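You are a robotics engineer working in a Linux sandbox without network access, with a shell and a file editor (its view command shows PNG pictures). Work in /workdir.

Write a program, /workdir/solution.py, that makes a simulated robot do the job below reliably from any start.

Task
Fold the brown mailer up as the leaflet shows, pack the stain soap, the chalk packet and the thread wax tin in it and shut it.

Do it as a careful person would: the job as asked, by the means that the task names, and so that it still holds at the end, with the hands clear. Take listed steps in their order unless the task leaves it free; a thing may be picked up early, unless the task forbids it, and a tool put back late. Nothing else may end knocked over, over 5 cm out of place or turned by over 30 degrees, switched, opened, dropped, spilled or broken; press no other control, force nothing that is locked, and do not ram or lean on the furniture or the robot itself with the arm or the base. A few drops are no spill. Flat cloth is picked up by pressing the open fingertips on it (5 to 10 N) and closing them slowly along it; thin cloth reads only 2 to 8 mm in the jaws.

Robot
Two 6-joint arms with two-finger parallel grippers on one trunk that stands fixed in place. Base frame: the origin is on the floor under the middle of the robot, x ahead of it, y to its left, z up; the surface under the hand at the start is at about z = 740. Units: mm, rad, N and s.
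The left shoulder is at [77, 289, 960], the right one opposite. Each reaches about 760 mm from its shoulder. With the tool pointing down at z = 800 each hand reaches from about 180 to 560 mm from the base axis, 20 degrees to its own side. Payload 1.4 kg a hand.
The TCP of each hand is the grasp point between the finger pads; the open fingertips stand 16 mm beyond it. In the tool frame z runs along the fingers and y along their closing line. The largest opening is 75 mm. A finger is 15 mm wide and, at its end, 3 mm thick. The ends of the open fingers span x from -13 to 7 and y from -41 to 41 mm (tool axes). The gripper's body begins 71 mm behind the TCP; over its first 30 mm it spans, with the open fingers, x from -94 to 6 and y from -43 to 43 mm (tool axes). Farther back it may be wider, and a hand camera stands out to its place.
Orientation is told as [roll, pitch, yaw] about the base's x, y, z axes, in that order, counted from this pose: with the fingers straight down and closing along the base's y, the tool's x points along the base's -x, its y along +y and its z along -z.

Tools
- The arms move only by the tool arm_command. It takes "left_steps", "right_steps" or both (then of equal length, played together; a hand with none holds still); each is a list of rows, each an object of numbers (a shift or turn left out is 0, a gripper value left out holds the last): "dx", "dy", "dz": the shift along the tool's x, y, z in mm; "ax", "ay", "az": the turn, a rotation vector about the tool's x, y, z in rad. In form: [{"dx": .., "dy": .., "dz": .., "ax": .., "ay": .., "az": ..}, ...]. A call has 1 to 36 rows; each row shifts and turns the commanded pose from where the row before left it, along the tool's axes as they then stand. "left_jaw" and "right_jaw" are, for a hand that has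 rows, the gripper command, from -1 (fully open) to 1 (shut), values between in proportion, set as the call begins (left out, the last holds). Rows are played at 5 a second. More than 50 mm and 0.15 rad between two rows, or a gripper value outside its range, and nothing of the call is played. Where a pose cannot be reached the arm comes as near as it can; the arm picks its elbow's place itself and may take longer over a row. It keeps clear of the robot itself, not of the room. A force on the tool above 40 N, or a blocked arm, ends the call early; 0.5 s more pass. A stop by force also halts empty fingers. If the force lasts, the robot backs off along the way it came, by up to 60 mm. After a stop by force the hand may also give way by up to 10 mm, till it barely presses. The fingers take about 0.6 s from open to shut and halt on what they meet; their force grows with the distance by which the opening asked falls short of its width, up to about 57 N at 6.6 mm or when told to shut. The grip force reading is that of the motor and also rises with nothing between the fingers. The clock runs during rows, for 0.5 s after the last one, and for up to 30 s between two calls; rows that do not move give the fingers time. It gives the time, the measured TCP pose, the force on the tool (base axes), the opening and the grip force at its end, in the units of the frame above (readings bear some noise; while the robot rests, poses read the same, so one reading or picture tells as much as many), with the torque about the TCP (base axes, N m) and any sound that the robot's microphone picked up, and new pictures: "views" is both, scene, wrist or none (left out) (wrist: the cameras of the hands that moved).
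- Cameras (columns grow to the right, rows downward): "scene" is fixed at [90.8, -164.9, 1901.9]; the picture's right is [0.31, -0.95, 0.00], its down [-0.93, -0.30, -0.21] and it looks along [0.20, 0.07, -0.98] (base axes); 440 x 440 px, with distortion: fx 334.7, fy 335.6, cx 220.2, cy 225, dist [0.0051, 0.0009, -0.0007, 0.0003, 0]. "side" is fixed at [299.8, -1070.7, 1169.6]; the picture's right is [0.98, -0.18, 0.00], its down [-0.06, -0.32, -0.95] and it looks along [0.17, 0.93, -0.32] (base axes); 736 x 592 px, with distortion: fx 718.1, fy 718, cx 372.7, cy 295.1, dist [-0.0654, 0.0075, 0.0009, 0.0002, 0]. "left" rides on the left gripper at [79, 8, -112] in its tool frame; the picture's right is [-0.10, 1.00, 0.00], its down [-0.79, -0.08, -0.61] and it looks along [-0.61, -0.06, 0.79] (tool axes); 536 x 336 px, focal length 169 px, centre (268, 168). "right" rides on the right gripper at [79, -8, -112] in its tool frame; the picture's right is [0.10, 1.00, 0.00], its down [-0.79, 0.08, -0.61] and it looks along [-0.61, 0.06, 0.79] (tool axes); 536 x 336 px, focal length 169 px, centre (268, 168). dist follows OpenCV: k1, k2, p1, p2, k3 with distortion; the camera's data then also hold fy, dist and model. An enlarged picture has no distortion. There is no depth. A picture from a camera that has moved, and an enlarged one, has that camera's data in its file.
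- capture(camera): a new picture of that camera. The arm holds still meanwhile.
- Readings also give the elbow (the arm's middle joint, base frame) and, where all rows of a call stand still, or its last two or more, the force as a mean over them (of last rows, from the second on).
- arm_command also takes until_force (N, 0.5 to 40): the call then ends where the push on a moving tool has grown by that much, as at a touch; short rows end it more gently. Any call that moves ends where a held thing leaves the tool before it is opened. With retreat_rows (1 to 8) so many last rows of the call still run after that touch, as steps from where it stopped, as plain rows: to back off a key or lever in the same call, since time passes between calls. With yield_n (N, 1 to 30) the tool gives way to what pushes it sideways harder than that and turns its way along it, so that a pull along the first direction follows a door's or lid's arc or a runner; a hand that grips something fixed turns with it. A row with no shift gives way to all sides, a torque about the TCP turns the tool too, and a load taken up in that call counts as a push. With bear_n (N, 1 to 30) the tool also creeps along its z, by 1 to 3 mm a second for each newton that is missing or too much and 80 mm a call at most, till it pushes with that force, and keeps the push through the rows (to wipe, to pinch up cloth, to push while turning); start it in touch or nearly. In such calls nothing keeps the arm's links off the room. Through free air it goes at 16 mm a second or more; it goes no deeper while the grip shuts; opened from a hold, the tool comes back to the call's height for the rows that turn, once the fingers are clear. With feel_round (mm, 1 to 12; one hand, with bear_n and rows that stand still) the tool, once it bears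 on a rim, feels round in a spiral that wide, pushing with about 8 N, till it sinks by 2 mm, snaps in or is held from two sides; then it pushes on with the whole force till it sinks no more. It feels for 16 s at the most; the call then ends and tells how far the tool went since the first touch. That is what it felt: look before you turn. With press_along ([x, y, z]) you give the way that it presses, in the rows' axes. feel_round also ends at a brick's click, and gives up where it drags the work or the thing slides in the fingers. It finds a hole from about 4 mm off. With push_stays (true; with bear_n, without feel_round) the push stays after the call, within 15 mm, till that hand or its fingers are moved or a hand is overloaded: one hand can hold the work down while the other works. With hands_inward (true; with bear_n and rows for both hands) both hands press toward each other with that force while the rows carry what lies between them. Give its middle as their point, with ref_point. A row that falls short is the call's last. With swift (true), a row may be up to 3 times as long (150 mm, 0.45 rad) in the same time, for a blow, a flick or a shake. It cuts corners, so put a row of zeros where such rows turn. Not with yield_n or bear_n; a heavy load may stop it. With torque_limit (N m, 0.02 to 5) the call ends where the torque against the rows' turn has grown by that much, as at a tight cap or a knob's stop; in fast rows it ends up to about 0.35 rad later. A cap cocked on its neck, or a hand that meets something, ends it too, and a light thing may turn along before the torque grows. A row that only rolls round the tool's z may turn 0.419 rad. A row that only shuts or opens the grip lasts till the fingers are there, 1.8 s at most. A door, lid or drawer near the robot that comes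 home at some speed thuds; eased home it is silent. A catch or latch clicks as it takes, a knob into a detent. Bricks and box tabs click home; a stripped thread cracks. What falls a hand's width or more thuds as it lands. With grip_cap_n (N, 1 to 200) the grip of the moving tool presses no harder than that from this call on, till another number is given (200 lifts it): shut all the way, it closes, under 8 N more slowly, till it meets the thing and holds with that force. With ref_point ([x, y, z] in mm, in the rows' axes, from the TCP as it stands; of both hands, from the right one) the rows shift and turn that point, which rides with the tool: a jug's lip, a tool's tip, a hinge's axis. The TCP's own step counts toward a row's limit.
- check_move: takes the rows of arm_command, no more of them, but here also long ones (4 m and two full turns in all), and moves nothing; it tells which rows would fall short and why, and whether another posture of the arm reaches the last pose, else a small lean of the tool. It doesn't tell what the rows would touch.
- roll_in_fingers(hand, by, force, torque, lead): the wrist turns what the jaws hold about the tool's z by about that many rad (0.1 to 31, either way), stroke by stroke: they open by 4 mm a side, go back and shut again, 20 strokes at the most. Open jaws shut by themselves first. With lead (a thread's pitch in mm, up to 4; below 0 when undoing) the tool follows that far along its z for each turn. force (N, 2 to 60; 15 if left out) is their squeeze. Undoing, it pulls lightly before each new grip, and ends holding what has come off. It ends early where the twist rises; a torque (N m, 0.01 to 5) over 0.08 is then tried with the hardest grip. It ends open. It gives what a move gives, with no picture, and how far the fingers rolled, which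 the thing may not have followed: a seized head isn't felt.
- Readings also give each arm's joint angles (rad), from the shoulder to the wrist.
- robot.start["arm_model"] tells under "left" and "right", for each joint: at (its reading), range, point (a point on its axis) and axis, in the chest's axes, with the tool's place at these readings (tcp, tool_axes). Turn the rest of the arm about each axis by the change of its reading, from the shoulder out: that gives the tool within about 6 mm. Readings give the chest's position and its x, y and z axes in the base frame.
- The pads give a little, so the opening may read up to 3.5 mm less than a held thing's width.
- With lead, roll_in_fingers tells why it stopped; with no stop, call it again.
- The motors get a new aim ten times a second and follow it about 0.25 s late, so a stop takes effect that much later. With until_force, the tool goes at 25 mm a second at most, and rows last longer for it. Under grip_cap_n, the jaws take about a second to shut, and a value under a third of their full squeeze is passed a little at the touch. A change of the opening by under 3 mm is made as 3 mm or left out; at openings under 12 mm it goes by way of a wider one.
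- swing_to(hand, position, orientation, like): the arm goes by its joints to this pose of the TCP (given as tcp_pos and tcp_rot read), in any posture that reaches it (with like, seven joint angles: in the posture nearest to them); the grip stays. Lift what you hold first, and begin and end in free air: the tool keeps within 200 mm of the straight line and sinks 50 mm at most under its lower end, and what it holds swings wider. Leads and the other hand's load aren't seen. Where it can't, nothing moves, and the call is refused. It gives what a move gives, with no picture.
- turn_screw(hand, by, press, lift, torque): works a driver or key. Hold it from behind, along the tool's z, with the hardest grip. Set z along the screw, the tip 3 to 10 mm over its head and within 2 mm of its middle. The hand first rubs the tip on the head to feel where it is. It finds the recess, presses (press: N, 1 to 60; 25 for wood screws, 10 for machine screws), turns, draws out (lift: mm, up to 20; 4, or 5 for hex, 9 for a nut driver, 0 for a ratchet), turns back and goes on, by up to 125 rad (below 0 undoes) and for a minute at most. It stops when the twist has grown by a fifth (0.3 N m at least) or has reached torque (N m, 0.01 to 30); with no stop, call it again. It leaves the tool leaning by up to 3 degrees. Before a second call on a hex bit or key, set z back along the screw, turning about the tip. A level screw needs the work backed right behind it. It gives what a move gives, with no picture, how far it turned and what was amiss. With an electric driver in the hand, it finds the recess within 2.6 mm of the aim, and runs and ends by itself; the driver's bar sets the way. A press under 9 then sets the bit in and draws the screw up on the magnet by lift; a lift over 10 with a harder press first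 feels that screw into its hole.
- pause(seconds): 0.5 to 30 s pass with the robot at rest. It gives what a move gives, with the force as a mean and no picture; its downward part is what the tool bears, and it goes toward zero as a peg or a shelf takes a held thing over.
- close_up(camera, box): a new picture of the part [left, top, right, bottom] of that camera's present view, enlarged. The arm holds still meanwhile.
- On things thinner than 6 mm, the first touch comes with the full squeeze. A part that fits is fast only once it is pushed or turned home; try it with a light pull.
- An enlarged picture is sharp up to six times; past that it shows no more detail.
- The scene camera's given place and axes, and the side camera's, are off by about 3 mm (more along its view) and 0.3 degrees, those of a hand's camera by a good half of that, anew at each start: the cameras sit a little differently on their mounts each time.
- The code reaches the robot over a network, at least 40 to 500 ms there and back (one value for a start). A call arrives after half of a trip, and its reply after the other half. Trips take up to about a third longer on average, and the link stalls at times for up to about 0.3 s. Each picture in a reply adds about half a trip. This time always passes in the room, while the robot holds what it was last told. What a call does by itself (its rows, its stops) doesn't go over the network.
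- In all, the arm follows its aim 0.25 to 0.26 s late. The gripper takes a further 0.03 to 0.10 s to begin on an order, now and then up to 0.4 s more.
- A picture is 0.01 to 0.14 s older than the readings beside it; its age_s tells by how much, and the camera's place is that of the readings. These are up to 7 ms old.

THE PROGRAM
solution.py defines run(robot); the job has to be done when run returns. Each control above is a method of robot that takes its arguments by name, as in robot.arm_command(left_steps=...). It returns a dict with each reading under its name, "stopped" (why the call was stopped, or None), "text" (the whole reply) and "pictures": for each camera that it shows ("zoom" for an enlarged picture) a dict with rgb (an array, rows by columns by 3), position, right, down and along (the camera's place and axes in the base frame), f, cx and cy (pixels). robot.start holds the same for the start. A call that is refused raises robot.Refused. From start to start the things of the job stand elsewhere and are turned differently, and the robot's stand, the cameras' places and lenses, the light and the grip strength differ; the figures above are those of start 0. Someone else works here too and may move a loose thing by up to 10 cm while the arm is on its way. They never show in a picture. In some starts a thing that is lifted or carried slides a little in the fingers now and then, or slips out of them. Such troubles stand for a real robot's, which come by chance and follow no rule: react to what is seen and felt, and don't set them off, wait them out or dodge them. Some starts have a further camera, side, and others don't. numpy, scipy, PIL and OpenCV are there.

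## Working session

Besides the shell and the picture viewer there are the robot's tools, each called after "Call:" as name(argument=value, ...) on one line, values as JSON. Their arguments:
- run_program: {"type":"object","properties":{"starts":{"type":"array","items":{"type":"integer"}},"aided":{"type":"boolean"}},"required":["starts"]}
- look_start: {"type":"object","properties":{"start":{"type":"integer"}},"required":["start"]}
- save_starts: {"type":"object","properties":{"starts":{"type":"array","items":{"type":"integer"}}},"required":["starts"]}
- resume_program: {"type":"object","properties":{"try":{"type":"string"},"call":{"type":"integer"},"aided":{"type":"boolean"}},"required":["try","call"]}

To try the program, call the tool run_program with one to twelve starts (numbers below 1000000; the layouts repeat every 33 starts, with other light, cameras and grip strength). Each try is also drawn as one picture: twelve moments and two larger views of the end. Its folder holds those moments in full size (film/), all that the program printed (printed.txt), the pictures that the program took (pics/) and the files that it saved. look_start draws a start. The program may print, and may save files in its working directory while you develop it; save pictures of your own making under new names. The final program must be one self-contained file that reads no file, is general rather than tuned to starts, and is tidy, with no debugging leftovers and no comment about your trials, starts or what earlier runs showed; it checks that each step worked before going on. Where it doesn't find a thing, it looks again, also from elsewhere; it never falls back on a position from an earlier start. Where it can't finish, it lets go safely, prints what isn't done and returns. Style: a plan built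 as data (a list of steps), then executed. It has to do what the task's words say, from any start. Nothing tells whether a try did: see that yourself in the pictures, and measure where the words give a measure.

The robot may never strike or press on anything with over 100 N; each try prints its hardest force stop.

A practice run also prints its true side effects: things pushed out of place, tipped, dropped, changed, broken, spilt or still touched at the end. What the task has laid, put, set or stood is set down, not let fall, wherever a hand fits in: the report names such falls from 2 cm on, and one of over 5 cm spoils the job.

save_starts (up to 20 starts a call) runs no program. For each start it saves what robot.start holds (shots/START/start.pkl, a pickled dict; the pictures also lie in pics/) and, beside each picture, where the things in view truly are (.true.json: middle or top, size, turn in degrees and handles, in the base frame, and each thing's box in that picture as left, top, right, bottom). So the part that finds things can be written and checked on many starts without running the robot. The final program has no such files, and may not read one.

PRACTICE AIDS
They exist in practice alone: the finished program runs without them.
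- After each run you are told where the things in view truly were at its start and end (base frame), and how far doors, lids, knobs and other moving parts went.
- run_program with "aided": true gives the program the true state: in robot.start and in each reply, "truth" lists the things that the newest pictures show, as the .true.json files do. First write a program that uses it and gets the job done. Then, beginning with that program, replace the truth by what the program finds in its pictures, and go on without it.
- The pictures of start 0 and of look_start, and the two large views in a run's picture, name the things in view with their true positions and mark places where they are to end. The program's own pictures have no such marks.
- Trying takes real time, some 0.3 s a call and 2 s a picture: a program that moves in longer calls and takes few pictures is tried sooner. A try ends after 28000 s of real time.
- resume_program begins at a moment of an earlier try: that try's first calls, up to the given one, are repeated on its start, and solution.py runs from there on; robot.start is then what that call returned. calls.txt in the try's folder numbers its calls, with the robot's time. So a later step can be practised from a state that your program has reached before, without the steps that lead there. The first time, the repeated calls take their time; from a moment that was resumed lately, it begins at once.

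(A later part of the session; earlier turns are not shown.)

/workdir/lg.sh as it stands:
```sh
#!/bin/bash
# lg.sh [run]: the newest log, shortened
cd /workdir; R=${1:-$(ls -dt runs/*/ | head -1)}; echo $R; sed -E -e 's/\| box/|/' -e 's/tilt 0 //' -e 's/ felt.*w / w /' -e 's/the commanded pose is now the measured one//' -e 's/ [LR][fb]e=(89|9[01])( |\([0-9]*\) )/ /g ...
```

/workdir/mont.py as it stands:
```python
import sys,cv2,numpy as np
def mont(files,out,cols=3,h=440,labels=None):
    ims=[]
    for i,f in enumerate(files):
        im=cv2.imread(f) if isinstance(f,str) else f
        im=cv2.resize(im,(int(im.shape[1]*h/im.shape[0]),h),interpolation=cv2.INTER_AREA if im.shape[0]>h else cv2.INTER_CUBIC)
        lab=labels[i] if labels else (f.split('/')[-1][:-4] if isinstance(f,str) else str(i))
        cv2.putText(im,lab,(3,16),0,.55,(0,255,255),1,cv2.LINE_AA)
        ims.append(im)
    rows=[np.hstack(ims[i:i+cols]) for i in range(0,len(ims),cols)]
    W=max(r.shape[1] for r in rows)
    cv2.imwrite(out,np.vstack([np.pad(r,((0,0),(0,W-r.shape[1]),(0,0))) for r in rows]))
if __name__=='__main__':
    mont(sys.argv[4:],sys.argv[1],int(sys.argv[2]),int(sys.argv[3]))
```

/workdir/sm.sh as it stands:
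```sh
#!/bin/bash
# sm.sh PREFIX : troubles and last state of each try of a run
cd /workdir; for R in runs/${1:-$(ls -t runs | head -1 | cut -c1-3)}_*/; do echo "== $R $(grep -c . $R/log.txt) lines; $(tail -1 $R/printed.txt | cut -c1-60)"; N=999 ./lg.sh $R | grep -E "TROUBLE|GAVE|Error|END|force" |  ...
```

Call:
run_program(starts=[0,2,5,7,9,13], aided=true)

```text
start 0: the program ran to its end; ended at 1404 s after 836 calls; force stops 1, the hardest at 40 N; side effects: none; picture: runs/077_start0/film.png
truly, at the start (base frame, mm): brown mailer middle [279.0, -58.0, 741.0], turned -91.0 degrees; stain soap middle [239.0, 310.0, 749.0], turned 39.0 degrees; brown mailer inside top [283.0, -59.0, 743.0], turned -91.0 degrees; chalk packet middle [567.0, 89.0, 748.0], turned -180.0 degrees; thread wax tin middle [414.0, -346.0, 748.0], turned 39.0 degrees; brown mailer right back ear middle [371.0, -188.0, 741.0], turned to 0.0 degrees (shut 90.0, open 0.0); brown mailer left wall top middle [284.0, 117.0, 741.0], turned to 0.0 degrees (shut 90.0, open 0.0); brown mailer left inner wall middle [285.0, 155.0, 741.0], turned to 0.0 degrees (shut 90.0, open 0.0); brown mailer left outer wall middle [283.0, 80.0, 741.0], turned to 0.0 degrees (shut 90.0, open 0.0); brown mailer right outer wall middle [276.0, -196.0, 741.0], turned to 0.0 degrees (shut 90.0, open 0.0); brown mailer left back ear middle [377.0, 67.0, 741.0], turned to 0.0 degrees (shut 90.0, open 0.0); brown mailer right wall top middle [275.0, -234.0, 741.0], turned to 0.0 degrees (shut 90.0, open 0.0); brown mailer right inner wall middle [274.0, -271.0, 741.0], turned to 0.0 degrees (shut 90.0, open 0.0); brown mailer right lid wing middle [467.0, -181.0, 741.0], turned to 0.0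 degrees (shut 90.0, open 0.0); brown mailer back wall middle [375.0, -61.0, 741.0], turned to -0.0 degrees (shut 90.0, open 0.0); brown mailer left front ear middle [188.0, 71.0, 741.0], turned to -0.0 degrees (shut 90.0, open 0.0)
truly, at the end (base frame, mm): brown mailer middle [392.0, -7.0, 741.0], turned -86.0 degrees; stain soap middle [383.0, 49.0, 752.0], turned 1.0 degrees; brown mailer inside top [396.0, -7.0, 743.0], turned -86.0 degrees; chalk packet middle [370.0, -13.0, 751.0], turned 92.0 degrees; thread wax tin middle [418.0, -61.0, 751.0], turned 47.0 degrees; brown mailer left lid wing middle [420.0, 100.0, 870.0], turned to 60.8 degrees (shut 90.0, open 0.0); brown mailer tuck flap middle [444.0, -4.0, 961.0], turned to 0.2 degrees (shut 90.0, open 0.0); brown mailer right lid wing middle [430.0, -97.0, 869.0], turned to 89.1 degrees (shut 90.0, open 0.0); brown mailer left wall top middle [385.0, 93.0, 810.0], turned to 90.5 degrees (shut 90.0, open 0.0); brown mailer lid middle [449.0, -3.0, 870.0], turned to 2.4 degrees (shut 90.0, open 0.0); brown mailer left back ear middle [418.0, 95.0, 774.0], turned to 89.6 degrees (shut 90.0, open 0.0); brown mailer left outer wall middle [385.0, 96.0, 776.0], turned to 89.6 degrees (shut 90.0, open 0.0); brown mailer left inner wall middle [385.0, 89.0, 776.0], turned to 88.9 degrees (shut 90.0, open 0.0); brown mailer left front ear middle [351.0, 90.0, 775.0], turned to 89.5 degrees (shut 90.0, open 0.0); brown mailer right wall top middle [399.0, -107.0, 811.0], turned to 87.6 degrees (shut 90.0, open 0.0); brown mailer right back ear middle [432.0, -105.0, 774.0], turned to 89.6 degrees (shut 90.0, open 0.0)
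truly, parts that move: brown mailer right back ear turns from 90 (shut) to 0 (open) degrees: 0 at the start, -27.9 to 148.2 on the way, 89.6 at the end; brown mailer left wall top turns from 90 (shut) to 0 (open) degrees: 0 at the start, 0 to 98.5 on the way, 90.5 at the end; brown mailer left inner wall turns from 90 (shut) to 0 (open) degrees: 0 at the start, -0.3 to 108.5 on the way, 88.9 at the end; brown mailer left outer wall turns from 90 (shut) to 0 (open) degrees: 0 at the start, -2.9 to 90.3 on the way, 89.6 at the end; brown mailer right outer wall turns from 90 (shut) to 0 (open) degrees: 0 at the start, -1.3 to 90.4 on the way, 89.6 at the end; brown mailer left back ear turns from 90 (shut) to 0 (open) degrees: 0 at the start, -15.8 to 147.6 on the way, 89.6 at the end; brown mailer right wall top turns from 90 (shut) to 0 (open) degrees: 0 at the start, -0.6 to 90 on the way, 87.6 at the end; brown mailer right inner wall turns from 90 (shut) to 0 (open) degrees: 0 at the start, 0 to 121.7 on the way, 91.8 at the end
Trouble at 'slide the blank within reach': an arm was stopped: ['left hand out of reach, approached as far as the arm can'].
Trouble at 'slide the blank within reach': an arm was stopped: stopped in row 5 (right hand): the force on the tool passed its limit at 40 N (the readings are from after the stop); the commanded pose is now the measured one.
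Trouble at 'fold the front wall up': the crease of the front stands at 0 degrees.
Trouble at 'fold the right ears in': the crease of the right back ear stands at -3 degrees.
Trouble at 'fold the right ears in': the crease of the right back ear stands at -3 degrees.
Trouble at 'fold the left ears in': the crease of the left back ear stands at -3 degrees.
Trouble at 'fold the left wing': the left hand cannot reach [415.  84. 879.].
Trouble at 'fold the left wing': the left hand cannot reach [420.  73. 879.].
Trouble at 'fold the left wing': the left hand cannot reach [421.  73. 879.].
Trouble at 'fold the left wing': the left hand cannot reach [423.  73. 879.].

start 2: the program ran to its end; ended at 466 s after 216 calls; force stops 1, the hardest at 40 N; side effects: none; picture: runs/077_start2/film.png
truly, at the start (base frame, mm): brown mailer middle [409.0, -183.0, 741.0], turned 52.0 degrees; stain soap middle [437.0, 227.0, 749.0], turned 172.0 degrees; brown mailer inside top [406.0, -180.0, 743.0], turned 52.0 degrees; chalk packet middle [579.0, 302.0, 748.0], turned 102.0 degrees; thread wax tin middle [587.0, -401.0, 748.0], turned -72.0 degrees; brown mailer right lid wing middle [330.0, 27.0, 741.0], turned to 0.0 degrees (shut 90.0, open 0.0); brown mailer tuck flap middle [186.0, -11.0, 741.0], turned to -0.0 degrees (shut 90.0, open 0.0); brown mailer lid middle [258.0, -66.0, 741.0], turned to -0.0 degrees (shut 90.0, open 0.0); brown mailer right back ear middle [412.0, -24.0, 741.0], turned to 0.0 degrees (shut 90.0, open 0.0); brown mailer back wall middle [333.0, -124.0, 741.0], turned to -0.0 degrees (shut 90.0, open 0.0); brown mailer left back ear middle [256.0, -226.0, 741.0], turned to 0.0 degrees (shut 90.0, open 0.0); brown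 mailer left lid wing middle [186.0, -159.0, 741.0], turned to 0.0 degrees (shut 90.0, open 0.0); brown mailer left outer wall middle [324.0, -292.0, 741.0], turned to 0.0 degrees (shut 90.0, open 0.0); brown mailer left wall top middle [301.0, -322.0, 741.0], turned to 0.0 degrees (shut 90.0, open 0.0); brown mailer left inner wall middle [279.0, -352.0, 741.0], turned to 0.0 degrees (shut 90.0, open 0.0); brown mailer right outer wall middle [493.0, -74.0, 741.0], turned to 0.0 degrees (shut 90.0, open 0.0)
truly, at the end (base frame, mm): brown mailer middle [395.0, -34.0, 742.0], turned -24.0 degrees; stain soap middle [390.0, 388.0, 749.0], turned -165.0 degrees; brown mailer inside top [397.0, -30.0, 743.0], turned -24.0 degrees; chalk packet middle [512.0, 408.0, 748.0], turned 104.0 degrees; thread wax tin middle [587.0, -401.0, 748.0], turned -72.0 degrees; brown mailer right front ear middle [486.0, -145.0, 774.0], turned to -1.0 degrees (shut 90.0, open 0.0); brown mailer right inner wall middle [591.0, -119.0, 742.0], turned to 0.6 degrees (shut 90.0, open 0.0); brown mailer tuck flap middle [507.0, 222.0, 770.0], turned to 0.2 degrees (shut 90.0, open 0.0); brown mailer right wall top middle [557.0, -104.0, 742.0], turned to 0.1 degrees (shut 90.0, open 0.0); brown mailer right outer wall middle [522.0, -89.0, 742.0], turned to 0.0 degrees (shut 90.0, open 0.0); brown mailer lid middle [471.0, 140.0, 753.0], turned to 11.4 degrees (shut 90.0, open 0.0); brown mailer left lid wing middle [363.0, 187.0, 753.0], turned to 0.5 degrees (shut 90.0, open 0.0); brown mailer right back ear middle [550.0, 2.0, 742.0], turned to 0.2 degrees (shut 90.0, open 0.0); brown mailer front wall middle [369.0, -94.0, 775.0], turned to 82.4 degrees (shut 90.0, open 0.0); brown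 mailer right lid wing middle [579.0, 93.0, 753.0], turned to 0.6 degrees (shut 90.0, open 0.0); brown mailer back wall middle [434.0, 55.0, 742.0], turned to -0.7 degrees (shut 90.0, open 0.0)
truly, parts that move: brown mailer right lid wing turns from 90 (shut) to 0 (open) degrees: 0 at the start, 0 to 0.7 on the way, 0.6 at the end; brown mailer tuck flap turns from 90 (shut) to 0 (open) degrees: -0 at the start, -0.3 to 5.5 on the way, 0.2 at the end; brown mailer lid turns from 90 (shut) to 0 (open) degrees: -0 at the start, -0.1 to 43.9 on the way, 11.4 at the end; brown mailer right back ear turns from 90 (shut) to 0 (open) degrees: 0 at the start, -0.1 to 0.3 on the way, 0.2 at the end; brown mailer back wall turns from 90 (shut) to 0 (open) degrees: -0 at the start, -0.9 to 12.3 on the way, -0.7 at the end; brown mailer left back ear turns from 90 (shut) to 0 (open) degrees: 0 at the start, 0 to 0.5 on the way, 0.4 at the end; brown mailer left lid wing turns from 90 (shut) to 0 (open) degrees: 0 at the start, 0 to 0.6 on the way, 0.5 at the end; brown mailer left outer wall turns from 90 (shut) to 0 (open) degrees: 0 at the start, -0.1 to 0.2 on the way, 0.1 at the end
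Trouble at 'raise the back wall': an arm was stopped: stopped in row 32 (right hand): the force on the tool passed its limit at 40 N (the readings are from after the stop); the commanded pose is now the measured one.
Trouble at 'raise the back wall': an arm was stopped: stopped in row 17 (right hand): the arm was blocked (hand on something outside); the commanded pose is now the measured one.
Trouble at 'raise the back wall': an arm was stopped: stopped in row 17 (right hand): the arm was blocked (hand on something outside); the commanded pose is now the measured one.
Trouble at 'raise the back wall': an arm was stopped: stopped in row 17 (right hand): the arm was blocked (hand on something outside); the commanded pose is now the measured one.

start 5: the program ran to its end; ended at 552 s after 246 calls; force stops 1, the hardest at 40 N; side effects: none; picture: runs/077_start5/film.png
truly, at the start (base frame, mm): brown mailer middle [363.0, 83.0, 741.0], turned -95.0 degrees; stain soap middle [247.0, 310.0, 749.0], turned 161.0 degrees; brown mailer inside top [367.0, 83.0, 743.0], turned -95.0 degrees; chalk packet middle [417.0, 389.0, 748.0], turned -141.0 degrees; thread wax tin middle [329.0, -319.0, 748.0], turned -90.0 degrees; brown mailer right front ear middle [257.0, -35.0, 741.0], turned to -0.0 degrees (shut 90.0, open 0.0); brown mailer right outer wall middle [350.0, -54.0, 741.0], turned to 0.0 degrees (shut 90.0, open 0.0); brown mailer right wall top middle [346.0, -92.0, 741.0], turned to 0.0 degrees (shut 90.0, open 0.0); brown mailer front wall middle [267.0, 92.0, 741.0], turned to 0.0 degrees (shut 90.0, open 0.0); brown mailer right inner wall middle [343.0, -129.0, 741.0], turned to 0.0 degrees (shut 90.0, open 0.0); brown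 mailer left front ear middle [280.0, 219.0, 741.0], turned to -0.0 degrees (shut 90.0, open 0.0); brown mailer left outer wall middle [375.0, 221.0, 741.0], turned to 0.0 degrees (shut 90.0, open 0.0); brown mailer right back ear middle [445.0, -53.0, 741.0], turned to 0.0 degrees (shut 90.0, open 0.0); brown mailer left wall top middle [379.0, 258.0, 741.0], turned to 0.0 degrees (shut 90.0, open 0.0); brown mailer left inner wall middle [382.0, 295.0, 741.0], turned to 0.0 degrees (shut 90.0, open 0.0); brown mailer back wall middle [458.0, 74.0, 741.0], turned to -0.0 degrees (shut 90.0, open 0.0)
truly, at the end (base frame, mm): brown mailer middle [372.0, 36.0, 742.0], turned -28.0 degrees; stain soap middle [354.0, 487.0, 749.0], turned -146.0 degrees; brown mailer inside top [374.0, 40.0, 743.0], turned -28.0 degrees; chalk packet middle [470.0, 439.0, 748.0], turned -161.0 degrees; thread wax tin middle [387.0, -395.0, 748.0], turned -101.0 degrees; brown mailer right front ear middle [454.0, -82.0, 774.0], turned to -0.9 degrees (shut 90.0, open 0.0); brown mailer right inner wall middle [561.0, -63.0, 742.0], turned to 0.5 degrees (shut 90.0, open 0.0); brown mailer right wall top middle [528.0, -46.0, 742.0], turned to 0.2 degrees (shut 90.0, open 0.0); brown mailer tuck flap middle [502.0, 282.0, 772.0], turned to 0.1 degrees (shut 90.0, open 0.0); brown mailer right outer wall middle [494.0, -28.0, 742.0], turned to -0.0 degrees (shut 90.0, open 0.0); brown mailer lid middle [461.0, 204.0, 753.0], turned to 11.9 degrees (shut 90.0, open 0.0); brown mailer left lid wing middle [357.0, 259.0, 754.0], turned to 0.1 degrees (shut 90.0, open 0.0); brown mailer right back ear middle [529.0, 60.0, 742.0], turned to 0.2 degrees (shut 90.0, open 0.0); brown mailer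 front wall middle [341.0, -23.0, 775.0], turned to 81.7 degrees (shut 90.0, open 0.0); brown mailer right lid wing middle [565.0, 149.0, 754.0], turned to 0.2 degrees (shut 90.0, open 0.0); brown mailer back wall middle [417.0, 121.0, 742.0], turned to -0.7 degrees (shut 90.0, open 0.0)
truly, parts that move: brown mailer right front ear turns from 90 (shut) to 0 (open) degrees: -0 at the start, -10.7 to 0.1 on the way, -0.9 at the end; brown mailer right outer wall turns from 90 (shut) to 0 (open) degrees: 0 at the start, -0.8 to 0.1 on the way, -0 at the end; brown mailer right wall top turns from 90 (shut) to 0 (open) degrees: 0 at the start, -0.2 to 0.9 on the way, 0.2 at the end; brown mailer front wall turns from 90 (shut) to 0 (open) degrees: 0 at the start, 0 to 140.1 on the way, 81.7 at the end; brown mailer right inner wall turns from 90 (shut) to 0 (open) degrees: 0 at the start, 0 to 0.6 on the way, 0.5 at the end; brown mailer left front ear turns from 90 (shut) to 0 (open) degrees: -0 at the start, -10.7 to 0.2 on the way, -0.9 at the end; brown mailer left outer wall turns from 90 (shut) to 0 (open) degrees: 0 at the start, 0 to 0.1 on the way, 0.1 at the end; brown mailer right back ear turns from 90 (shut) to 0 (open) degrees: 0 at the start, 0 to 0.2 on the way, 0.2 at the end
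Trouble at 'fold the front wall up': an arm was stopped: stopped in row 9 (left hand): the force on the tool passed its limit at 40 N (the readings are from after the stop); the commanded pose is now the measured one.
Trouble at 'raise the back wall': an arm was stopped: stopped in row 17 (right hand): the arm was blocked (hand on something outside); the commanded pose is now the measured one.
Trouble at 'raise the back wall': an arm was stopped: stopped in row 17 (right hand): the arm was blocked (hand on something outside); the commanded pose is now the measured one.
Trouble at 'raise the back wall': an arm was stopped: stopped in row 17 (right hand): the arm was blocked (hand on something outside); the commanded pose is now the measured one.
Trouble at 'raise the back wall': an arm was stopped: stopped in row 17 (right hand): the arm was blocked (hand on something outside); the commanded pose is now the measured one.

start 7: the program ran to its end; ended at 947 s after 501 calls; force stops 1, the hardest at 40 N; side effects: order box right inner is still touched; picture: runs/077_start7/film.png
truly, at the start (base frame, mm): brown mailer middle [486.0, 77.0, 741.0], turned -136.0 degrees; stain soap middle [474.0, 332.0, 749.0], turned 1.0 degrees; brown mailer inside top [489.0, 74.0, 743.0], turned -136.0 degrees; chalk packet middle [742.0, 310.0, 748.0], turned 130.0 degrees; thread wax tin middle [441.0, -304.0, 748.0], turned -101.0 degrees; brown mailer right inner wall middle [332.0, -71.0, 741.0], turned to 0.0 degrees (shut 90.0, open 0.0); brown mailer right wall top middle [359.0, -45.0, 741.0], turned to 0.0 degrees (shut 90.0, open 0.0); brown mailer right front ear middle [329.0, 57.0, 741.0], turned to -0.0 degrees (shut 90.0, open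 0.0); brown mailer right outer wall middle [387.0, -19.0, 741.0], turned to 0.0 degrees (shut 90.0, open 0.0); brown mailer front wall middle [420.0, 146.0, 741.0], turned to 0.0 degrees (shut 90.0, open 0.0); brown mailer right back ear middle [460.0, -80.0, 741.0], turned to 0.0 degrees (shut 90.0, open 0.0); brown mailer left front ear middle [513.0, 233.0, 741.0], turned to -0.0 degrees (shut 90.0, open 0.0); brown mailer right lid wing middle [533.0, -143.0, 741.0], turned to 0.0 degrees (shut 90.0, open 0.0); brown mailer back wall middle [553.0, 7.0, 741.0], turned to -0.0 degrees (shut 90.0, open 0.0); brown mailer left outer wall middle [586.0, 172.0, 741.0], turned to 0.0 degrees (shut 90.0, open 0.0); brown mailer left wall top middle [614.0, 198.0, 741.0], turned to 0.0 degrees (shut 90.0, open 0.0)
truly, at the end (base frame, mm): brown mailer middle [346.0, 0.0, 741.0], turned -87.0 degrees; stain soap middle [404.0, 407.0, 749.0], turned 18.0 degrees; brown mailer inside top [350.0, 0.0, 743.0], turned -87.0 degrees; chalk packet middle [526.0, 399.0, 748.0], turned -169.0 degrees; thread wax tin middle [411.0, -388.0, 748.0], turned -114.0 degrees; brown mailer right inner wall middle [352.0, -109.0, 809.0], turned to 76.3 degrees (shut 90.0, open 0.0); brown mailer right back ear middle [391.0, -92.0, 778.0], turned to 102.2 degrees (shut 90.0, open 0.0); brown mailer right wall top middle [354.0, -143.0, 801.0], turned to 40.8 degrees (shut 90.0, open 0.0); brown mailer right front ear middle [315.0, -105.0, 777.0], turned to 83.7 degrees (shut 90.0, open 0.0); brown mailer right outer wall middle [353.0, -123.0, 770.0], turned to 54.0 degrees (shut 90.0, open 0.0); brown mailer right lid wing middle [440.0, -113.0, 868.0], turned to 0.0 degrees (shut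 90.0, open 0.0); brown mailer left front ear middle [303.0, 103.0, 777.0], turned to 78.8 degrees (shut 90.0, open 0.0); brown mailer lid middle [434.0, 5.0, 868.0], turned to -6.3 degrees (shut 90.0, open 0.0); brown mailer back wall middle [413.0, 4.0, 776.0], turned to 81.3 degrees (shut 90.0, open 0.0); brown mailer front wall middle [282.0, -3.0, 776.0], turned to 85.2 degrees (shut 90.0, open 0.0); brown mailer left back ear middle [380.0, 108.0, 778.0], turned to 77.3 degrees (shut 90.0, open 0.0)
truly, parts that move: brown mailer right inner wall turns from 90 (shut) to 0 (open) degrees: 0 at the start, -0.3 to 124.8 on the way, 76.3 at the end; brown mailer right wall top turns from 90 (shut) to 0 (open) degrees: 0 at the start, -0.6 to 60.7 on the way, 40.8 at the end; brown mailer right front ear turns from 90 (shut) to 0 (open) degrees: -0 at the start, -11 to 152.3 on the way, 83.7 at the end; brown mailer right outer wall turns from 90 (shut) to 0 (open) degrees: 0 at the start, -1.1 to 90.5 on the way, 54 at the end; brown mailer front wall turns from 90 (shut) to 0 (open) degrees: 0 at the start, 0 to 140.3 on the way, 85.2 at the end; brown mailer right back ear turns from 90 (shut) to 0 (open) degrees: 0 at the start, -14 to 144.5 on the way, 102.2 at the end; brown mailer left front ear turns from 90 (shut) to 0 (open) degrees: -0 at the start, -11 to 154.5 on the way, 78.8 at the end; brown mailer right lid wing turns from 90 (shut) to 0 (open) degrees: 0 at the start, 0 to 0.4 on the way, 0 at the end
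Trouble at 'roll the right side wall in': the right side wall's tabs have not clicked home.
Trouble at 'roll the right side wall in': an arm was stopped: ['right hand out of reach, approached as far as the arm can'].
The right hand does not draw back freely: an arm was stopped: ['right hand out of reach, approached as far as the arm can'].
Trouble at 'roll the right side wall in': an arm was stopped: stopped in row 3 (right hand): the force on the tool passed its limit at 40 N (the readings are from after the stop); the commanded pose is now the measured one.
Trouble at 'roll the right side wall in': an arm was stopped: ['right hand out of reach, approached as far as the arm can'].
The right hand does not draw back freely: an arm was stopped: ['right hand out of reach, approached as far as the arm can'].

start 9: the program ran to its end; ended at 469 s after 217 calls; force stops 1, the hardest at 40 N; side effects: none; picture: runs/077_start9/film.png
truly, at the start (base frame, mm): brown mailer middle [463.0, -65.0, 741.0], turned 36.0 degrees; stain soap middle [492.0, 253.0, 749.0], turned 1.0 degrees; brown mailer inside top [460.0, -62.0, 743.0], turned 36.0 degrees; chalk packet middle [386.0, 314.0, 748.0], turned -15.0 degrees; thread wax tin middle [598.0, -419.0, 748.0], turned 142.0 degrees; brown mailer left wall top middle [321.0, -169.0, 741.0], turned to 0.0 degrees (shut 90.0, open 0.0); brown mailer left inner wall middle [290.0, -190.0, 741.0], turned to 0.0 degrees (shut 90.0, open 0.0); brown mailer left outer wall middle [351.0, -146.0, 741.0], turned to 0.0 degrees (shut 90.0, open 0.0); brown mailer left back ear middle [304.0, -64.0, 741.0], turned to 0.0 degrees (shut 90.0, open 0.0); brown mailer left front ear middle [415.0, -217.0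, 741.0], turned to -0.0 degrees (shut 90.0, open 0.0); brown mailer left lid wing middle [255.0, 20.0, 741.0], turned to 0.0 degrees (shut 90.0, open 0.0); brown mailer back wall middle [406.0, 13.0, 741.0], turned to -0.0 degrees (shut 90.0, open 0.0); brown mailer front wall middle [519.0, -143.0, 741.0], turned to 0.0 degrees (shut 90.0, open 0.0); brown mailer lid middle [351.0, 89.0, 741.0], turned to -0.0 degrees (shut 90.0, open 0.0); brown mailer tuck flap middle [297.0, 162.0, 741.0], turned to -0.0 degrees (shut 90.0, open 0.0); brown mailer right back ear middle [510.0, 86.0, 741.0], turned to 0.0 degrees (shut 90.0, open 0.0)
truly, at the end (base frame, mm): brown mailer middle [400.0, -27.0, 742.0], turned -24.0 degrees; stain soap middle [516.0, 396.0, 749.0], turned 12.0 degrees; brown mailer inside top [402.0, -23.0, 743.0], turned -24.0 degrees; chalk packet middle [397.0, 394.0, 748.0], turned 16.0 degrees; thread wax tin middle [598.0, -419.0, 748.0], turned 142.0 degrees; brown mailer right front ear middle [488.0, -142.0, 774.0], turned to -0.9 degrees (shut 90.0, open 0.0); brown mailer right inner wall middle [594.0, -115.0, 742.0], turned to 0.3 degrees (shut 90.0, open 0.0); brown mailer right wall top middle [560.0, -100.0, 742.0], turned to -0.0 degrees (shut 90.0, open 0.0); brown mailer tuck flap middle [516.0, 226.0, 773.0], turned to 0.0 degrees (shut 90.0, open 0.0); brown mailer right outer wall middle [526.0, -84.0, 742.0], turned to -0.1 degrees (shut 90.0, open 0.0); brown mailer lid middle [479.0, 145.0, 754.0], turned to 12.7 degrees (shut 90.0, open 0.0); brown mailer left lid wing middle [372.0, 194.0, 755.0], turned to 1.0 degrees (shut 90.0, open 0.0); brown mailer right back ear middle [556.0, 6.0, 742.0], turned to 0.2 degrees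 (shut 90.0, open 0.0); brown mailer front wall middle [372.0, -88.0, 775.0], turned to 80.1 degrees (shut 90.0, open 0.0); brown mailer right lid wing middle [586.0, 97.0, 755.0], turned to 1.0 degrees (shut 90.0, open 0.0); brown mailer back wall middle [440.0, 61.0, 742.0], turned to -0.8 degrees (shut 90.0, open 0.0)
truly, parts that move: brown mailer left wall top turns from 90 (shut) to 0 (open) degrees: 0 at the start, 0 to 0 on the way, -0 at the end; brown mailer left inner wall turns from 90 (shut) to 0 (open) degrees: 0 at the start, -0.1 to 0 on the way, -0.1 at the end; brown mailer left outer wall turns from 90 (shut) to 0 (open) degrees: 0 at the start, 0 to 0.1 on the way, 0 at the end; brown mailer left back ear turns from 90 (shut) to 0 (open) degrees: 0 at the start, 0 to 0.4 on the way, 0.3 at the end; brown mailer left front ear turns from 90 (shut) to 0 (open) degrees: -0 at the start, -5.3 to 0.4 on the way, -0.9 at the end; brown mailer left lid wing turns from 90 (shut) to 0 (open) degrees: 0 at the start, 0 to 1.3 on the way, 1 at the end; brown mailer back wall turns from 90 (shut) to 0 (open) degrees: -0 at the start, -1 to 12.5 on the way, -0.8 at the end; brown mailer front wall turns from 90 (shut) to 0 (open) degrees: 0 at the start, 0 to 137.5 on the way, 80.1 at the end
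Trouble at 'raise the back wall': an arm was stopped: stopped in row 32 (right hand): the force on the tool passed its limit at 40 N (the readings are from after the stop); the commanded pose is now the measured one.
Trouble at 'raise the back wall': an arm was stopped: stopped in row 17 (right hand): the arm was blocked (hand on something outside); the commanded pose is now the measured one.
Trouble at 'raise the back wall': an arm was stopped: stopped in row 17 (right hand): the arm was blocked (hand on something outside); the commanded pose is now the measured one.
Trouble at 'raise the back wall': an arm was stopped: stopped in row 17 (right hand): the arm was blocked (hand on something outside); the commanded pose is now the measured one.

start 13: the program ran to its end; ended at 646 s after 260 calls; force stops 0; side effects: none; picture: runs/077_start13/film.png
truly, at the start (base frame, mm): brown mailer middle [575.0, 57.0, 741.0], turned 74.0 degrees; stain soap middle [492.0, 430.0, 749.0], turned -114.0 degrees; brown mailer inside top [571.0, 59.0, 743.0], turned 74.0 degrees; chalk packet middle [411.0, 336.0, 748.0], turned 73.0 degrees; thread wax tin middle [502.0, -341.0, 748.0], turned -134.0 degrees; brown mailer left lid wing middle [359.0, -3.0, 741.0], turned to 0.0 degrees (shut 90.0, open 0.0); brown mailer left back ear middle [448.0, -39.0, 741.0], turned to 0.0 degrees (shut 90.0, open 0.0); brown mailer tuck flap middle [305.0, 136.0, 741.0], turned to -0.0 degrees (shut 90.0, open 0.0); brown mailer right lid wing middle [424.0, 224.0, 741.0], turned to 0.0 degrees (shut 90.0, open 0.0); brown mailer left inner wall middle [515.0, -147.0, 741.0], turned to 0.0 degrees (shut 90.0, open 0.0); brown mailer left wall top middle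 [526.0, -111.0, 741.0], turned to 0.0 degrees (shut 90.0, open 0.0); brown mailer lid middle [392.0, 110.0, 741.0], turned to -0.0 degrees (shut 90.0, open 0.0); brown mailer left outer wall middle [536.0, -75.0, 741.0], turned to 0.0 degrees (shut 90.0, open 0.0); brown mailer back wall middle [482.0, 84.0, 741.0], turned to -0.0 degrees (shut 90.0, open 0.0); brown mailer right back ear middle [519.0, 206.0, 741.0], turned to 0.0 degrees (shut 90.0, open 0.0); brown mailer left front ear middle [630.0, -91.0, 741.0], turned to -0.0 degrees (shut 90.0, open 0.0)
truly, at the end (base frame, mm): brown mailer middle [386.0, -28.0, 742.0], turned -25.0 degrees; stain soap middle [492.0, 430.0, 749.0], turned -114.0 degrees; brown mailer inside top [387.0, -24.0, 743.0], turned -25.0 degrees; chalk packet middle [370.0, 393.0, 748.0], turned 106.0 degrees; thread wax tin middle [502.0, -341.0, 748.0], turned -134.0 degrees; brown mailer right front ear middle [473.0, -143.0, 774.0], turned to -0.9 degrees (shut 90.0, open 0.0); brown mailer right inner wall middle [579.0, -118.0, 742.0], turned to 0.4 degrees (shut 90.0, open 0.0); brown mailer right wall top middle [545.0, -103.0, 742.0], turned to 0.1 degrees (shut 90.0, open 0.0); brown mailer tuck flap middle [504.0, 223.0, 776.0], turned to 0.1 degrees (shut 90.0, open 0.0); brown mailer right outer wall middle [511.0, -86.0, 742.0], turned to -0.0 degrees (shut 90.0, open 0.0); brown mailer lid middle [466.0, 143.0, 755.0], turned to 13.5 degrees (shut 90.0, open 0.0); brown mailer left lid wing middle [360.0, 194.0, 755.0], turned to 0.6 degrees (shut 90.0, open 0.0); brown mailer right back ear middle [541.0, 4.0, 742.0], turned to 0.2 degrees (shut 90.0, open 0.0); brown mailer front wall middle [357.0, -88.0,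 775.0], turned to 81.3 degrees (shut 90.0, open 0.0); brown mailer right lid wing middle [573.0, 93.0, 755.0], turned to 0.5 degrees (shut 90.0, open 0.0); brown mailer back wall middle [427.0, 59.0, 742.0], turned to -0.7 degrees (shut 90.0, open 0.0)
truly, parts that move: brown mailer left lid wing turns from 90 (shut) to 0 (open) degrees: 0 at the start, 0 to 0.7 on the way, 0.6 at the end; brown mailer left back ear turns from 90 (shut) to 0 (open) degrees: 0 at the start, 0 to 0.4 on the way, 0.3 at the end; brown mailer tuck flap turns from 90 (shut) to 0 (open) degrees: -0 at the start, -0.1 to 5.9 on the way, 0.1 at the end; brown mailer right lid wing turns from 90 (shut) to 0 (open) degrees: 0 at the start, 0 to 0.5 on the way, 0.5 at the end; brown mailer left inner wall turns from 90 (shut) to 0 (open) degrees: 0 at the start, -0.1 to 0 on the way, -0.1 at the end; brown mailer left wall top turns from 90 (shut) to 0 (open) degrees: 0 at the start, -0.1 to 0 on the way, -0.1 at the end; brown mailer lid turns from 90 (shut) to 0 (open) degrees: -0 at the start, -0 to 48.1 on the way, 13.5 at the end; brown mailer left outer wall turns from 90 (shut) to 0 (open) degrees: 0 at the start, -0.1 to 0.1 on the way, 0 at the end
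Trouble at 'fold the front wall up': the crease of the front stands at 2 degrees.
Trouble at 'fold the front wall up': the crease of the front stands at 6 degrees.
Trouble at 'raise the back wall': an arm was stopped: stopped in row 17 (right hand): the arm was blocked (hand on something outside); the commanded pose is now the measured one.
Trouble at 'raise the back wall': an arm was stopped: stopped in row 17 (right hand): the arm was blocked (hand on something outside); the commanded pose is now the measured one.
Trouble at 'raise the back wall': an arm was stopped: stopped in row 17 (right hand): the arm was blocked (hand on something outside); the commanded pose is now the measured one.
Trouble at 'raise the back wall': an arm was stopped: stopped in row 17 (right hand): the arm was blocked (hand on something outside); the commanded pose is now the measured one.
```

```bash
cd /workdir; ./sm.sh
```

```text
== runs/077_start0/ 96 lines; Trouble at 'fold the left wing': the left hand cannot reach 
[97] TROUBLE in slide_blank : an arm was stopped: ['left hand out of reach, approached as far as the arm can'] @ ['slide_blank:1132', 'slide_stroke:1121', 'move:783', 'dr
   note 106 ['stopped in row 5 (right hand): the force on the tool passed its limit at 40 N (the readings are from after the stop); ']
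[106] TROUBLE in slide_blank : an arm was stopped: stopped in row 5 (right hand): the force on the tool passed its limit at 40 N (the readings are from after the stop);  
[163] TROUBLE in fold_front : the crease of the front stands at 0 degrees @ ['check:1704']
[287] TROUBLE in fold_ears_r : the crease of the right back ear stands at -3 degrees @ ['check:1704']
[334] TROUBLE in fold_ears_r : the crease of the right back ear stands at -3 degrees @ ['check:1704']
[431] TROUBLE in fold_ears_l : the crease of the left back ear stands at -3 degrees @ ['check:1704']
[743] TROUBLE in fold_wing_l : the left hand cannot reach [415.  84. 879.] @ ['fold_wing:1589', 'follow:789', 'move:780']
[772] TROUBLE in fold_wing_l : the left hand cannot reach [420.  73. 879.] @ ['fold_wing:1589', 'follow:789', 'move:780']
[800] TROUBLE in fold_wing_l : the left hand cannot reach [421.  73. 879.] @ ['fold_wing:1589', 'follow:789', 'move:780']
[828] TROUBLE in fold_wing_l : the left hand cannot reach [423.  73. 879.] @ ['fold_wing:1589', 'follow:789', 'move:780']
GAVE UP at fold_wing_l
[830] trouble: front=90 back=91 lid=5 Lwing=106(62) Rwing=89(93) tuck=0 | 392 -7 -86 err -0.9 4.2 0.6
== runs/077_start13/ 52 lines; Trouble at 'raise the back wall': an arm was stopped: stoppe
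[124] TROUBLE in fold_front : the crease of the front stands at 2 degrees @ ['check:1704']
[148] TROUBLE in fold_front : the crease of the front stands at 6 degrees @ ['check:1704']
[185] TROUBLE in raise_back : an arm was stopped: stopped in row 17 (right hand): the arm was blocked (hand on something outside);  @ ['raise_back:1376', 'hold:992', 'mov
[208] TROUBLE in raise_back : an arm was stopped: stopped in row 17 (right hand): the arm was blocked (hand on something outside);  @ ['raise_back:1376', 'hold:992', 'mov
[231] TROUBLE in raise_back : an arm was stopped: stopped in row 17 (right hand): the arm was blocked (hand on something outside);  @ ['raise_back:1376', 'hold:992', 'mov
[254] TROUBLE in raise_back : an arm was stopped: stopped in row 17 (right hand): the arm was blocked (hand on something outside);  @ ['raise_back:1376', 'hold:992', 'mov
GAVE UP at raise_back
[256] trouble: front=81 lid=8 | 386 -28 -25 err 5.2 3.0 0.1
== runs/077_start2/ 41 lines; Trouble at 'raise the back wall': an arm was stopped: stoppe
   note 141 ['stopped in row 32 (right hand): the force on the tool passed its limit at 40 N (the readings are from after the stop); ']
[141] TROUBLE in raise_back : an arm was stopped: stopped in row 32 (right hand): the force on the tool passed its limit at 40 N (the readings are from after the stop);  
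[164] TROUBLE in raise_back : an arm was stopped: stopped in row 17 (right hand): the arm was blocked (hand on something outside);  @ ['raise_back:1376', 'hold:992', 'mov
[187] TROUBLE in raise_back : an arm was stopped: stopped in row 17 (right hand): the arm was blocked (hand on something outside);  @ ['raise_back:1376', 'hold:992', 'mov
[210] TROUBLE in raise_back : an arm was stopped: stopped in row 17 (right hand): the arm was blocked (hand on something outside);  @ ['raise_back:1376', 'hold:992', 'mov
GAVE UP at raise_back
[212] trouble: front=82 back=-1 lid=8 | 395 -34 -24 err -3.4 4.3 0.3
== runs/077_start5/ 48 lines; Trouble at 'raise the back wall': an arm was stopped: stoppe
   note 129 ['stopped in row 9 (left hand): the force on the tool passed its limit at 40 N (the readings are from after the stop); ']
[129] TROUBLE in fold_front : an arm was stopped: stopped in row 9 (left hand): the force on the tool passed its limit at 40 N (the readings are from after the stop);  @ 
[171] TROUBLE in raise_back : an arm was stopped: stopped in row 17 (right hand): the arm was blocked (hand on something outside);  @ ['raise_back:1376', 'hold:992', 'mov
[194] TROUBLE in raise_back : an arm was stopped: stopped in row 17 (right hand): the arm was blocked (hand on something outside);  @ ['raise_back:1376', 'hold:992', 'mov
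[217] TROUBLE in raise_back : an arm was stopped: stopped in row 17 (right hand): the arm was blocked (hand on something outside);  @ ['raise_back:1376', 'hold:992', 'mov
[240] TROUBLE in raise_back : an arm was stopped: stopped in row 17 (right hand): the arm was blocked (hand on something outside);  @ ['raise_back:1376', 'hold:992', 'mov
GAVE UP at raise_back
[242] trouble: front=82 lid=8 | 373 36 -28 err -7.9 0.8 -0.3
== runs/077_start7/ 52 lines; The right hand does not draw back freely: an arm was stopped
[384] TROUBLE in roll_side_r : the right side wall's tabs have not clicked home @ ['roll_side:1548']
[425] TROUBLE in roll_side_r : an arm was stopped: ['right hand out of reach, approached as far as the arm can'] @ ['roll_side:1530', 'follow:789', 'move:783', 'drive:750
   note 453 ['stopped in row 3 (right hand): the force on the tool passed its limit at 40 N (the readings are from after the stop); ']
[453] TROUBLE in roll_side_r : an arm was stopped: stopped in row 3 (right hand): the force on the tool passed its limit at 40 N (the readings are from after the stop);  
[493] TROUBLE in roll_side_r : an arm was stopped: ['right hand out of reach, approached as far as the arm can'] @ ['roll_side:1530', 'follow:789', 'move:783', 'drive:750
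GAVE UP at roll_side_r
[495] trouble: front=86 back=82 Lfe=79 Rfe=85(81) Rbe=117(78) Router=61(48) Rtop=41(0) Rinner=75(0) lid=-6 | 346 0 -87 err -6.3 -10.7 -3.4
== runs/077_start9/ 41 lines; Trouble at 'raise the back wall': an arm was stopped: stoppe
   note 142 ['stopped in row 32 (right hand): the force on the tool passed its limit at 40 N (the readings are from after the stop); ']
[142] TROUBLE in raise_back : an arm was stopped: stopped in row 32 (right hand): the force on the tool passed its limit at 40 N (the readings are from after the stop);  
[165] TROUBLE in raise_back : an arm was stopped: stopped in row 17 (right hand): the arm was blocked (hand on something outside);  @ ['raise_back:1376', 'hold:992', 'mov
[188] TROUBLE in raise_back : an arm was stopped: stopped in row 17 (right hand): the arm was blocked (hand on something outside);  @ ['raise_back:1376', 'hold:992', 'mov
[211] TROUBLE in raise_back : an arm was stopped: stopped in row 17 (right hand): the arm was blocked (hand on something outside);  @ ['raise_back:1376', 'hold:992', 'mov
GAVE UP at raise_back
[213] trouble: front=80 back=-1 lid=8 | 401 -27 -24 err -9.1 0.5 -0.6
```

```bash
cd /workdir; for s in 2 13 5; do W=150 ./lg.sh runs/077_start$s | grep -v "scene\|left \(stain\|chalk\)\|right thread" | head -$([ $s = 13 ] && echo 32 || echo 22) | cut -c1-150; done; python3 mont.py v/a.png 4 300 $(ls runs/077_start2/s*trouble*.jpg | head -4) $(ls runs/077_start13/s*trouble*.jpg | head -4)
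```

```text
runs/077_start2
    [3] zoom stain soap: 437 232 172 true 437 227 749 y172 t0
    [3] zoom chalk packet: 578 307 102 true 579 302 748 y102 t0
    [3] zoom thread wax tin: 581 -397 90 true 587 -401 748 y-72 t0
[19] calibrate_l_7:  | 409 -183 52 err -4.7 4.3 0.1
[35] calibrate_r_7:  | 409 -183 52 err -4.7 4.3 0.1
[69] clear_table:  | 409 -183 52 err -4.7 4.3 0.1
[75] slide_blank:  | 432 -104 17 err -4.1 4.0 0.3
[82] slide_blank:  | 409 -68 -11 err -4.2 3.9 -0.1
[88] slide_blank:  | 400 -45 -21 err -3.5 3.9 0.1
[94] slide_blank:  | 393 -34 -24 err -3.6 4.5 -0.6
[103] calibrate_l_5:  | 393 -34 -24 err -3.5 4.5 -0.6
[114] calibrate_r_5:  | 393 -34 -24 err -3.5 4.5 -0.6
[133] fold_front: front=83 | 394 -34 -24 err -4.1 4.6 -0.2
   note 141 ['stopped in row 32 (right hand): the force on the tool passed its limit at 40 N (the readings are from after the stop); ']
[141] TROUBLE in raise_back : <run_path>.Failed: an arm was stopped: stopped in row 32 (right hand): the force on the tool passed its limit at 40 N (t
     l tip [-13.9 236.5 126.8] miss [0. 0. 0.] read [ 0.8 -0.7  0. ] w 39.9
     r tip [  3.1 -15.1   5.4] miss [0. 0. 0.] read [-0.  1. -6.] w 0.0
[143] trouble: front=83 lid=3 | 394 -34 -24 err -4.1 4.6 -0.2
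[151] raise_back: front=83 back=-0 lid=3 | 394 -34 -24 err -4.1 4.4 -0.1
   note 164 ['stopped in row 17 (right hand): the arm was blocked (hand on something outside); ']
[164] TROUBLE in raise_back : <run_path>.Failed: an arm was stopped: stopped in row 17 (right hand): the arm was blocked (hand on something outside); 
runs/077_start13
    [3] zoom stain soap: 493 436 64 true 492 430 749 y-114 t0
    [3] zoom chalk packet: 412 342 73 true 411 336 748 y73 t0
    [3] zoom thread wax tin: 509 -335 90 true 502 -341 748 y-134 t0
[19] calibrate_l_7:  | 575 57 74 err 4.4 4.2 0.1
[35] calibrate_r_7:  | 575 57 74 err 4.4 4.2 0.1
[53] clear_table:  | 575 57 74 err 4.4 4.2 0.1
[60] slide_blank:  | 489 -32 22 err 5.1 3.3 -0.2
[67] slide_blank:  | 441 -55 -6 err 5.6 3.5 0.3
[73] slide_blank:  | 406 -44 -19 err 4.7 3.3 0.4
[79] slide_blank:  | 390 -33 -24 err 5.5 2.6 0.1
[85] slide_blank:  | 383 -27 -26 err 5.5 2.7 0.0
[96] calibrate_l_5:  | 383 -27 -26 err 5.5 2.6 0.0
[105] calibrate_r_5:  | 383 -27 -26 err 5.5 2.6 0.0
[124] fold_front: front=0 | 384 -28 -26 err 5.2 3.4 0.5
[124] TROUBLE in fold_front : <run_path>.Failed: the crease of the front stands at 2 degrees @ ['check:1704']
     l tip [-219.6  198.6  305. ] miss [-2.7 -2.1  5. ] read [-2.1 -0.1 -2.3] w 74.9
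     r tip [  -1.6 -249.4  302. ] miss [-0.3  1.1  2. ] read [-1.1 -1.4 -2.4] w 74.9
[126] trouble: front=0 | 384 -28 -26 err 5.2 3.4 0.5
[129] fold_front: front=0 | 384 -28 -26 err 5.2 3.4 0.5
[148] fold_front: front=4 | 384 -28 -26 err 5.5 3.4 0.7
[148] TROUBLE in fold_front : <run_path>.Failed: the crease of the front stands at 6 degrees @ ['check:1704']
     l tip [-218.3  199.1  302.7] miss [-1.8 -2.2  2.7] read [-1.5  0.9 -2.9] w 74.9
     r tip [  -3.9 -248.6  304. ] miss [-1.4  2.   4. ] read [ 0.6 -2.6 -1.9] w 74.9
[150] trouble: front=4 | 384 -28 -26 err 5.5 3.4 0.7
[153] fold_front: front=4 | 384 -28 -26 err 5.5 3.4 0.7
[172] fold_front: front=82 | 385 -28 -25 err 4.9 3.4 -0.1
   note 185 ['stopped in row 17 (right hand): the arm was blocked (hand on something outside); ']
[185] TROUBLE in raise_back : <run_path>.Failed: an arm was stopped: stopped in row 17 (right hand): the arm was blocked (hand on something outside); 
     l tip [ -7.7 304.1  21.5] miss [0. 0. 0.] read [-1.   0.2 -0.8] w 40.0
     r tip [213.4  -7.3   3. ] miss [0. 0. 0.] read [ 0.5  1.1 -5.8] w 0.0
[187] trouble: front=82 lid=4(10) | 385 -28 -25 err 4.9 3.4 -0.1
runs/077_start5
    [3] zoom stain soap: 247 313 161 true 247 310 749 y161 t0
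    [3] zoom chalk packet: 411 393 41 true 417 389 748 y-141 t0
    [3] zoom thread wax tin: 323 -316 45 true 329 -319 748 y-90 t0
[19] calibrate_l_7:  | 363 83 -95 err -6.4 1.0 -0.5
[35] calibrate_r_7:  | 363 83 -95 err -6.4 1.0 -0.5
[87] clear_table:  | 363 83 -95 err -6.4 1.0 -0.5
[93] slide_blank:  | 369 62 -53 err -6.2 0.9 -0.4
[99] slide_blank:  | 367 45 -35 err -6.2 0.6 -0.6
[105] slide_blank:  | 368 34 -29 err -5.6 1.4 -0.2
[114] calibrate_l_5:  | 368 34 -29 err -5.5 1.4 -0.2
[123] calibrate_r_5:  | 368 34 -29 err -5.5 1.4 -0.2
   note 129 ['stopped in row 9 (left hand): the force on the tool passed its limit at 40 N (the readings are from after the stop); ']
[129] TROUBLE in fold_front : <run_path>.Failed: an arm was stopped: stopped in row 9 (left hand): the force on the tool passed its limit at 40 N (the
     l tip [-13.4  28.7   4.6] miss [0. 0. 0.] read [ 0.4 -0.5 -1. ] w 0.0
     r tip [  48.8 -113.2    2.5] miss [0. 0. 0.] read [-0.4  0.   0.9] w 29.6
[131] trouble:  | 369 35 -29 err -6.5 0.4 -0.2
[139] fold_front: front=-0 | 369 35 -29 err -6.1 1.2 -0.1
[158] fold_front: front=82 | 370 36 -28 err -6.5 0.4 -0.6
   note 171 ['stopped in row 17 (right hand): the arm was blocked (hand on something outside); ']
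[171] TROUBLE in raise_back : <run_path>.Failed: an arm was stopped: stopped in row 17 (right hand): the arm was blocked (hand on something outside); 
     l tip [ -9.4 312.7  22.2] miss [0. 0. 0.] read [-0.6 -0.7 -0.6] w 40.0
```

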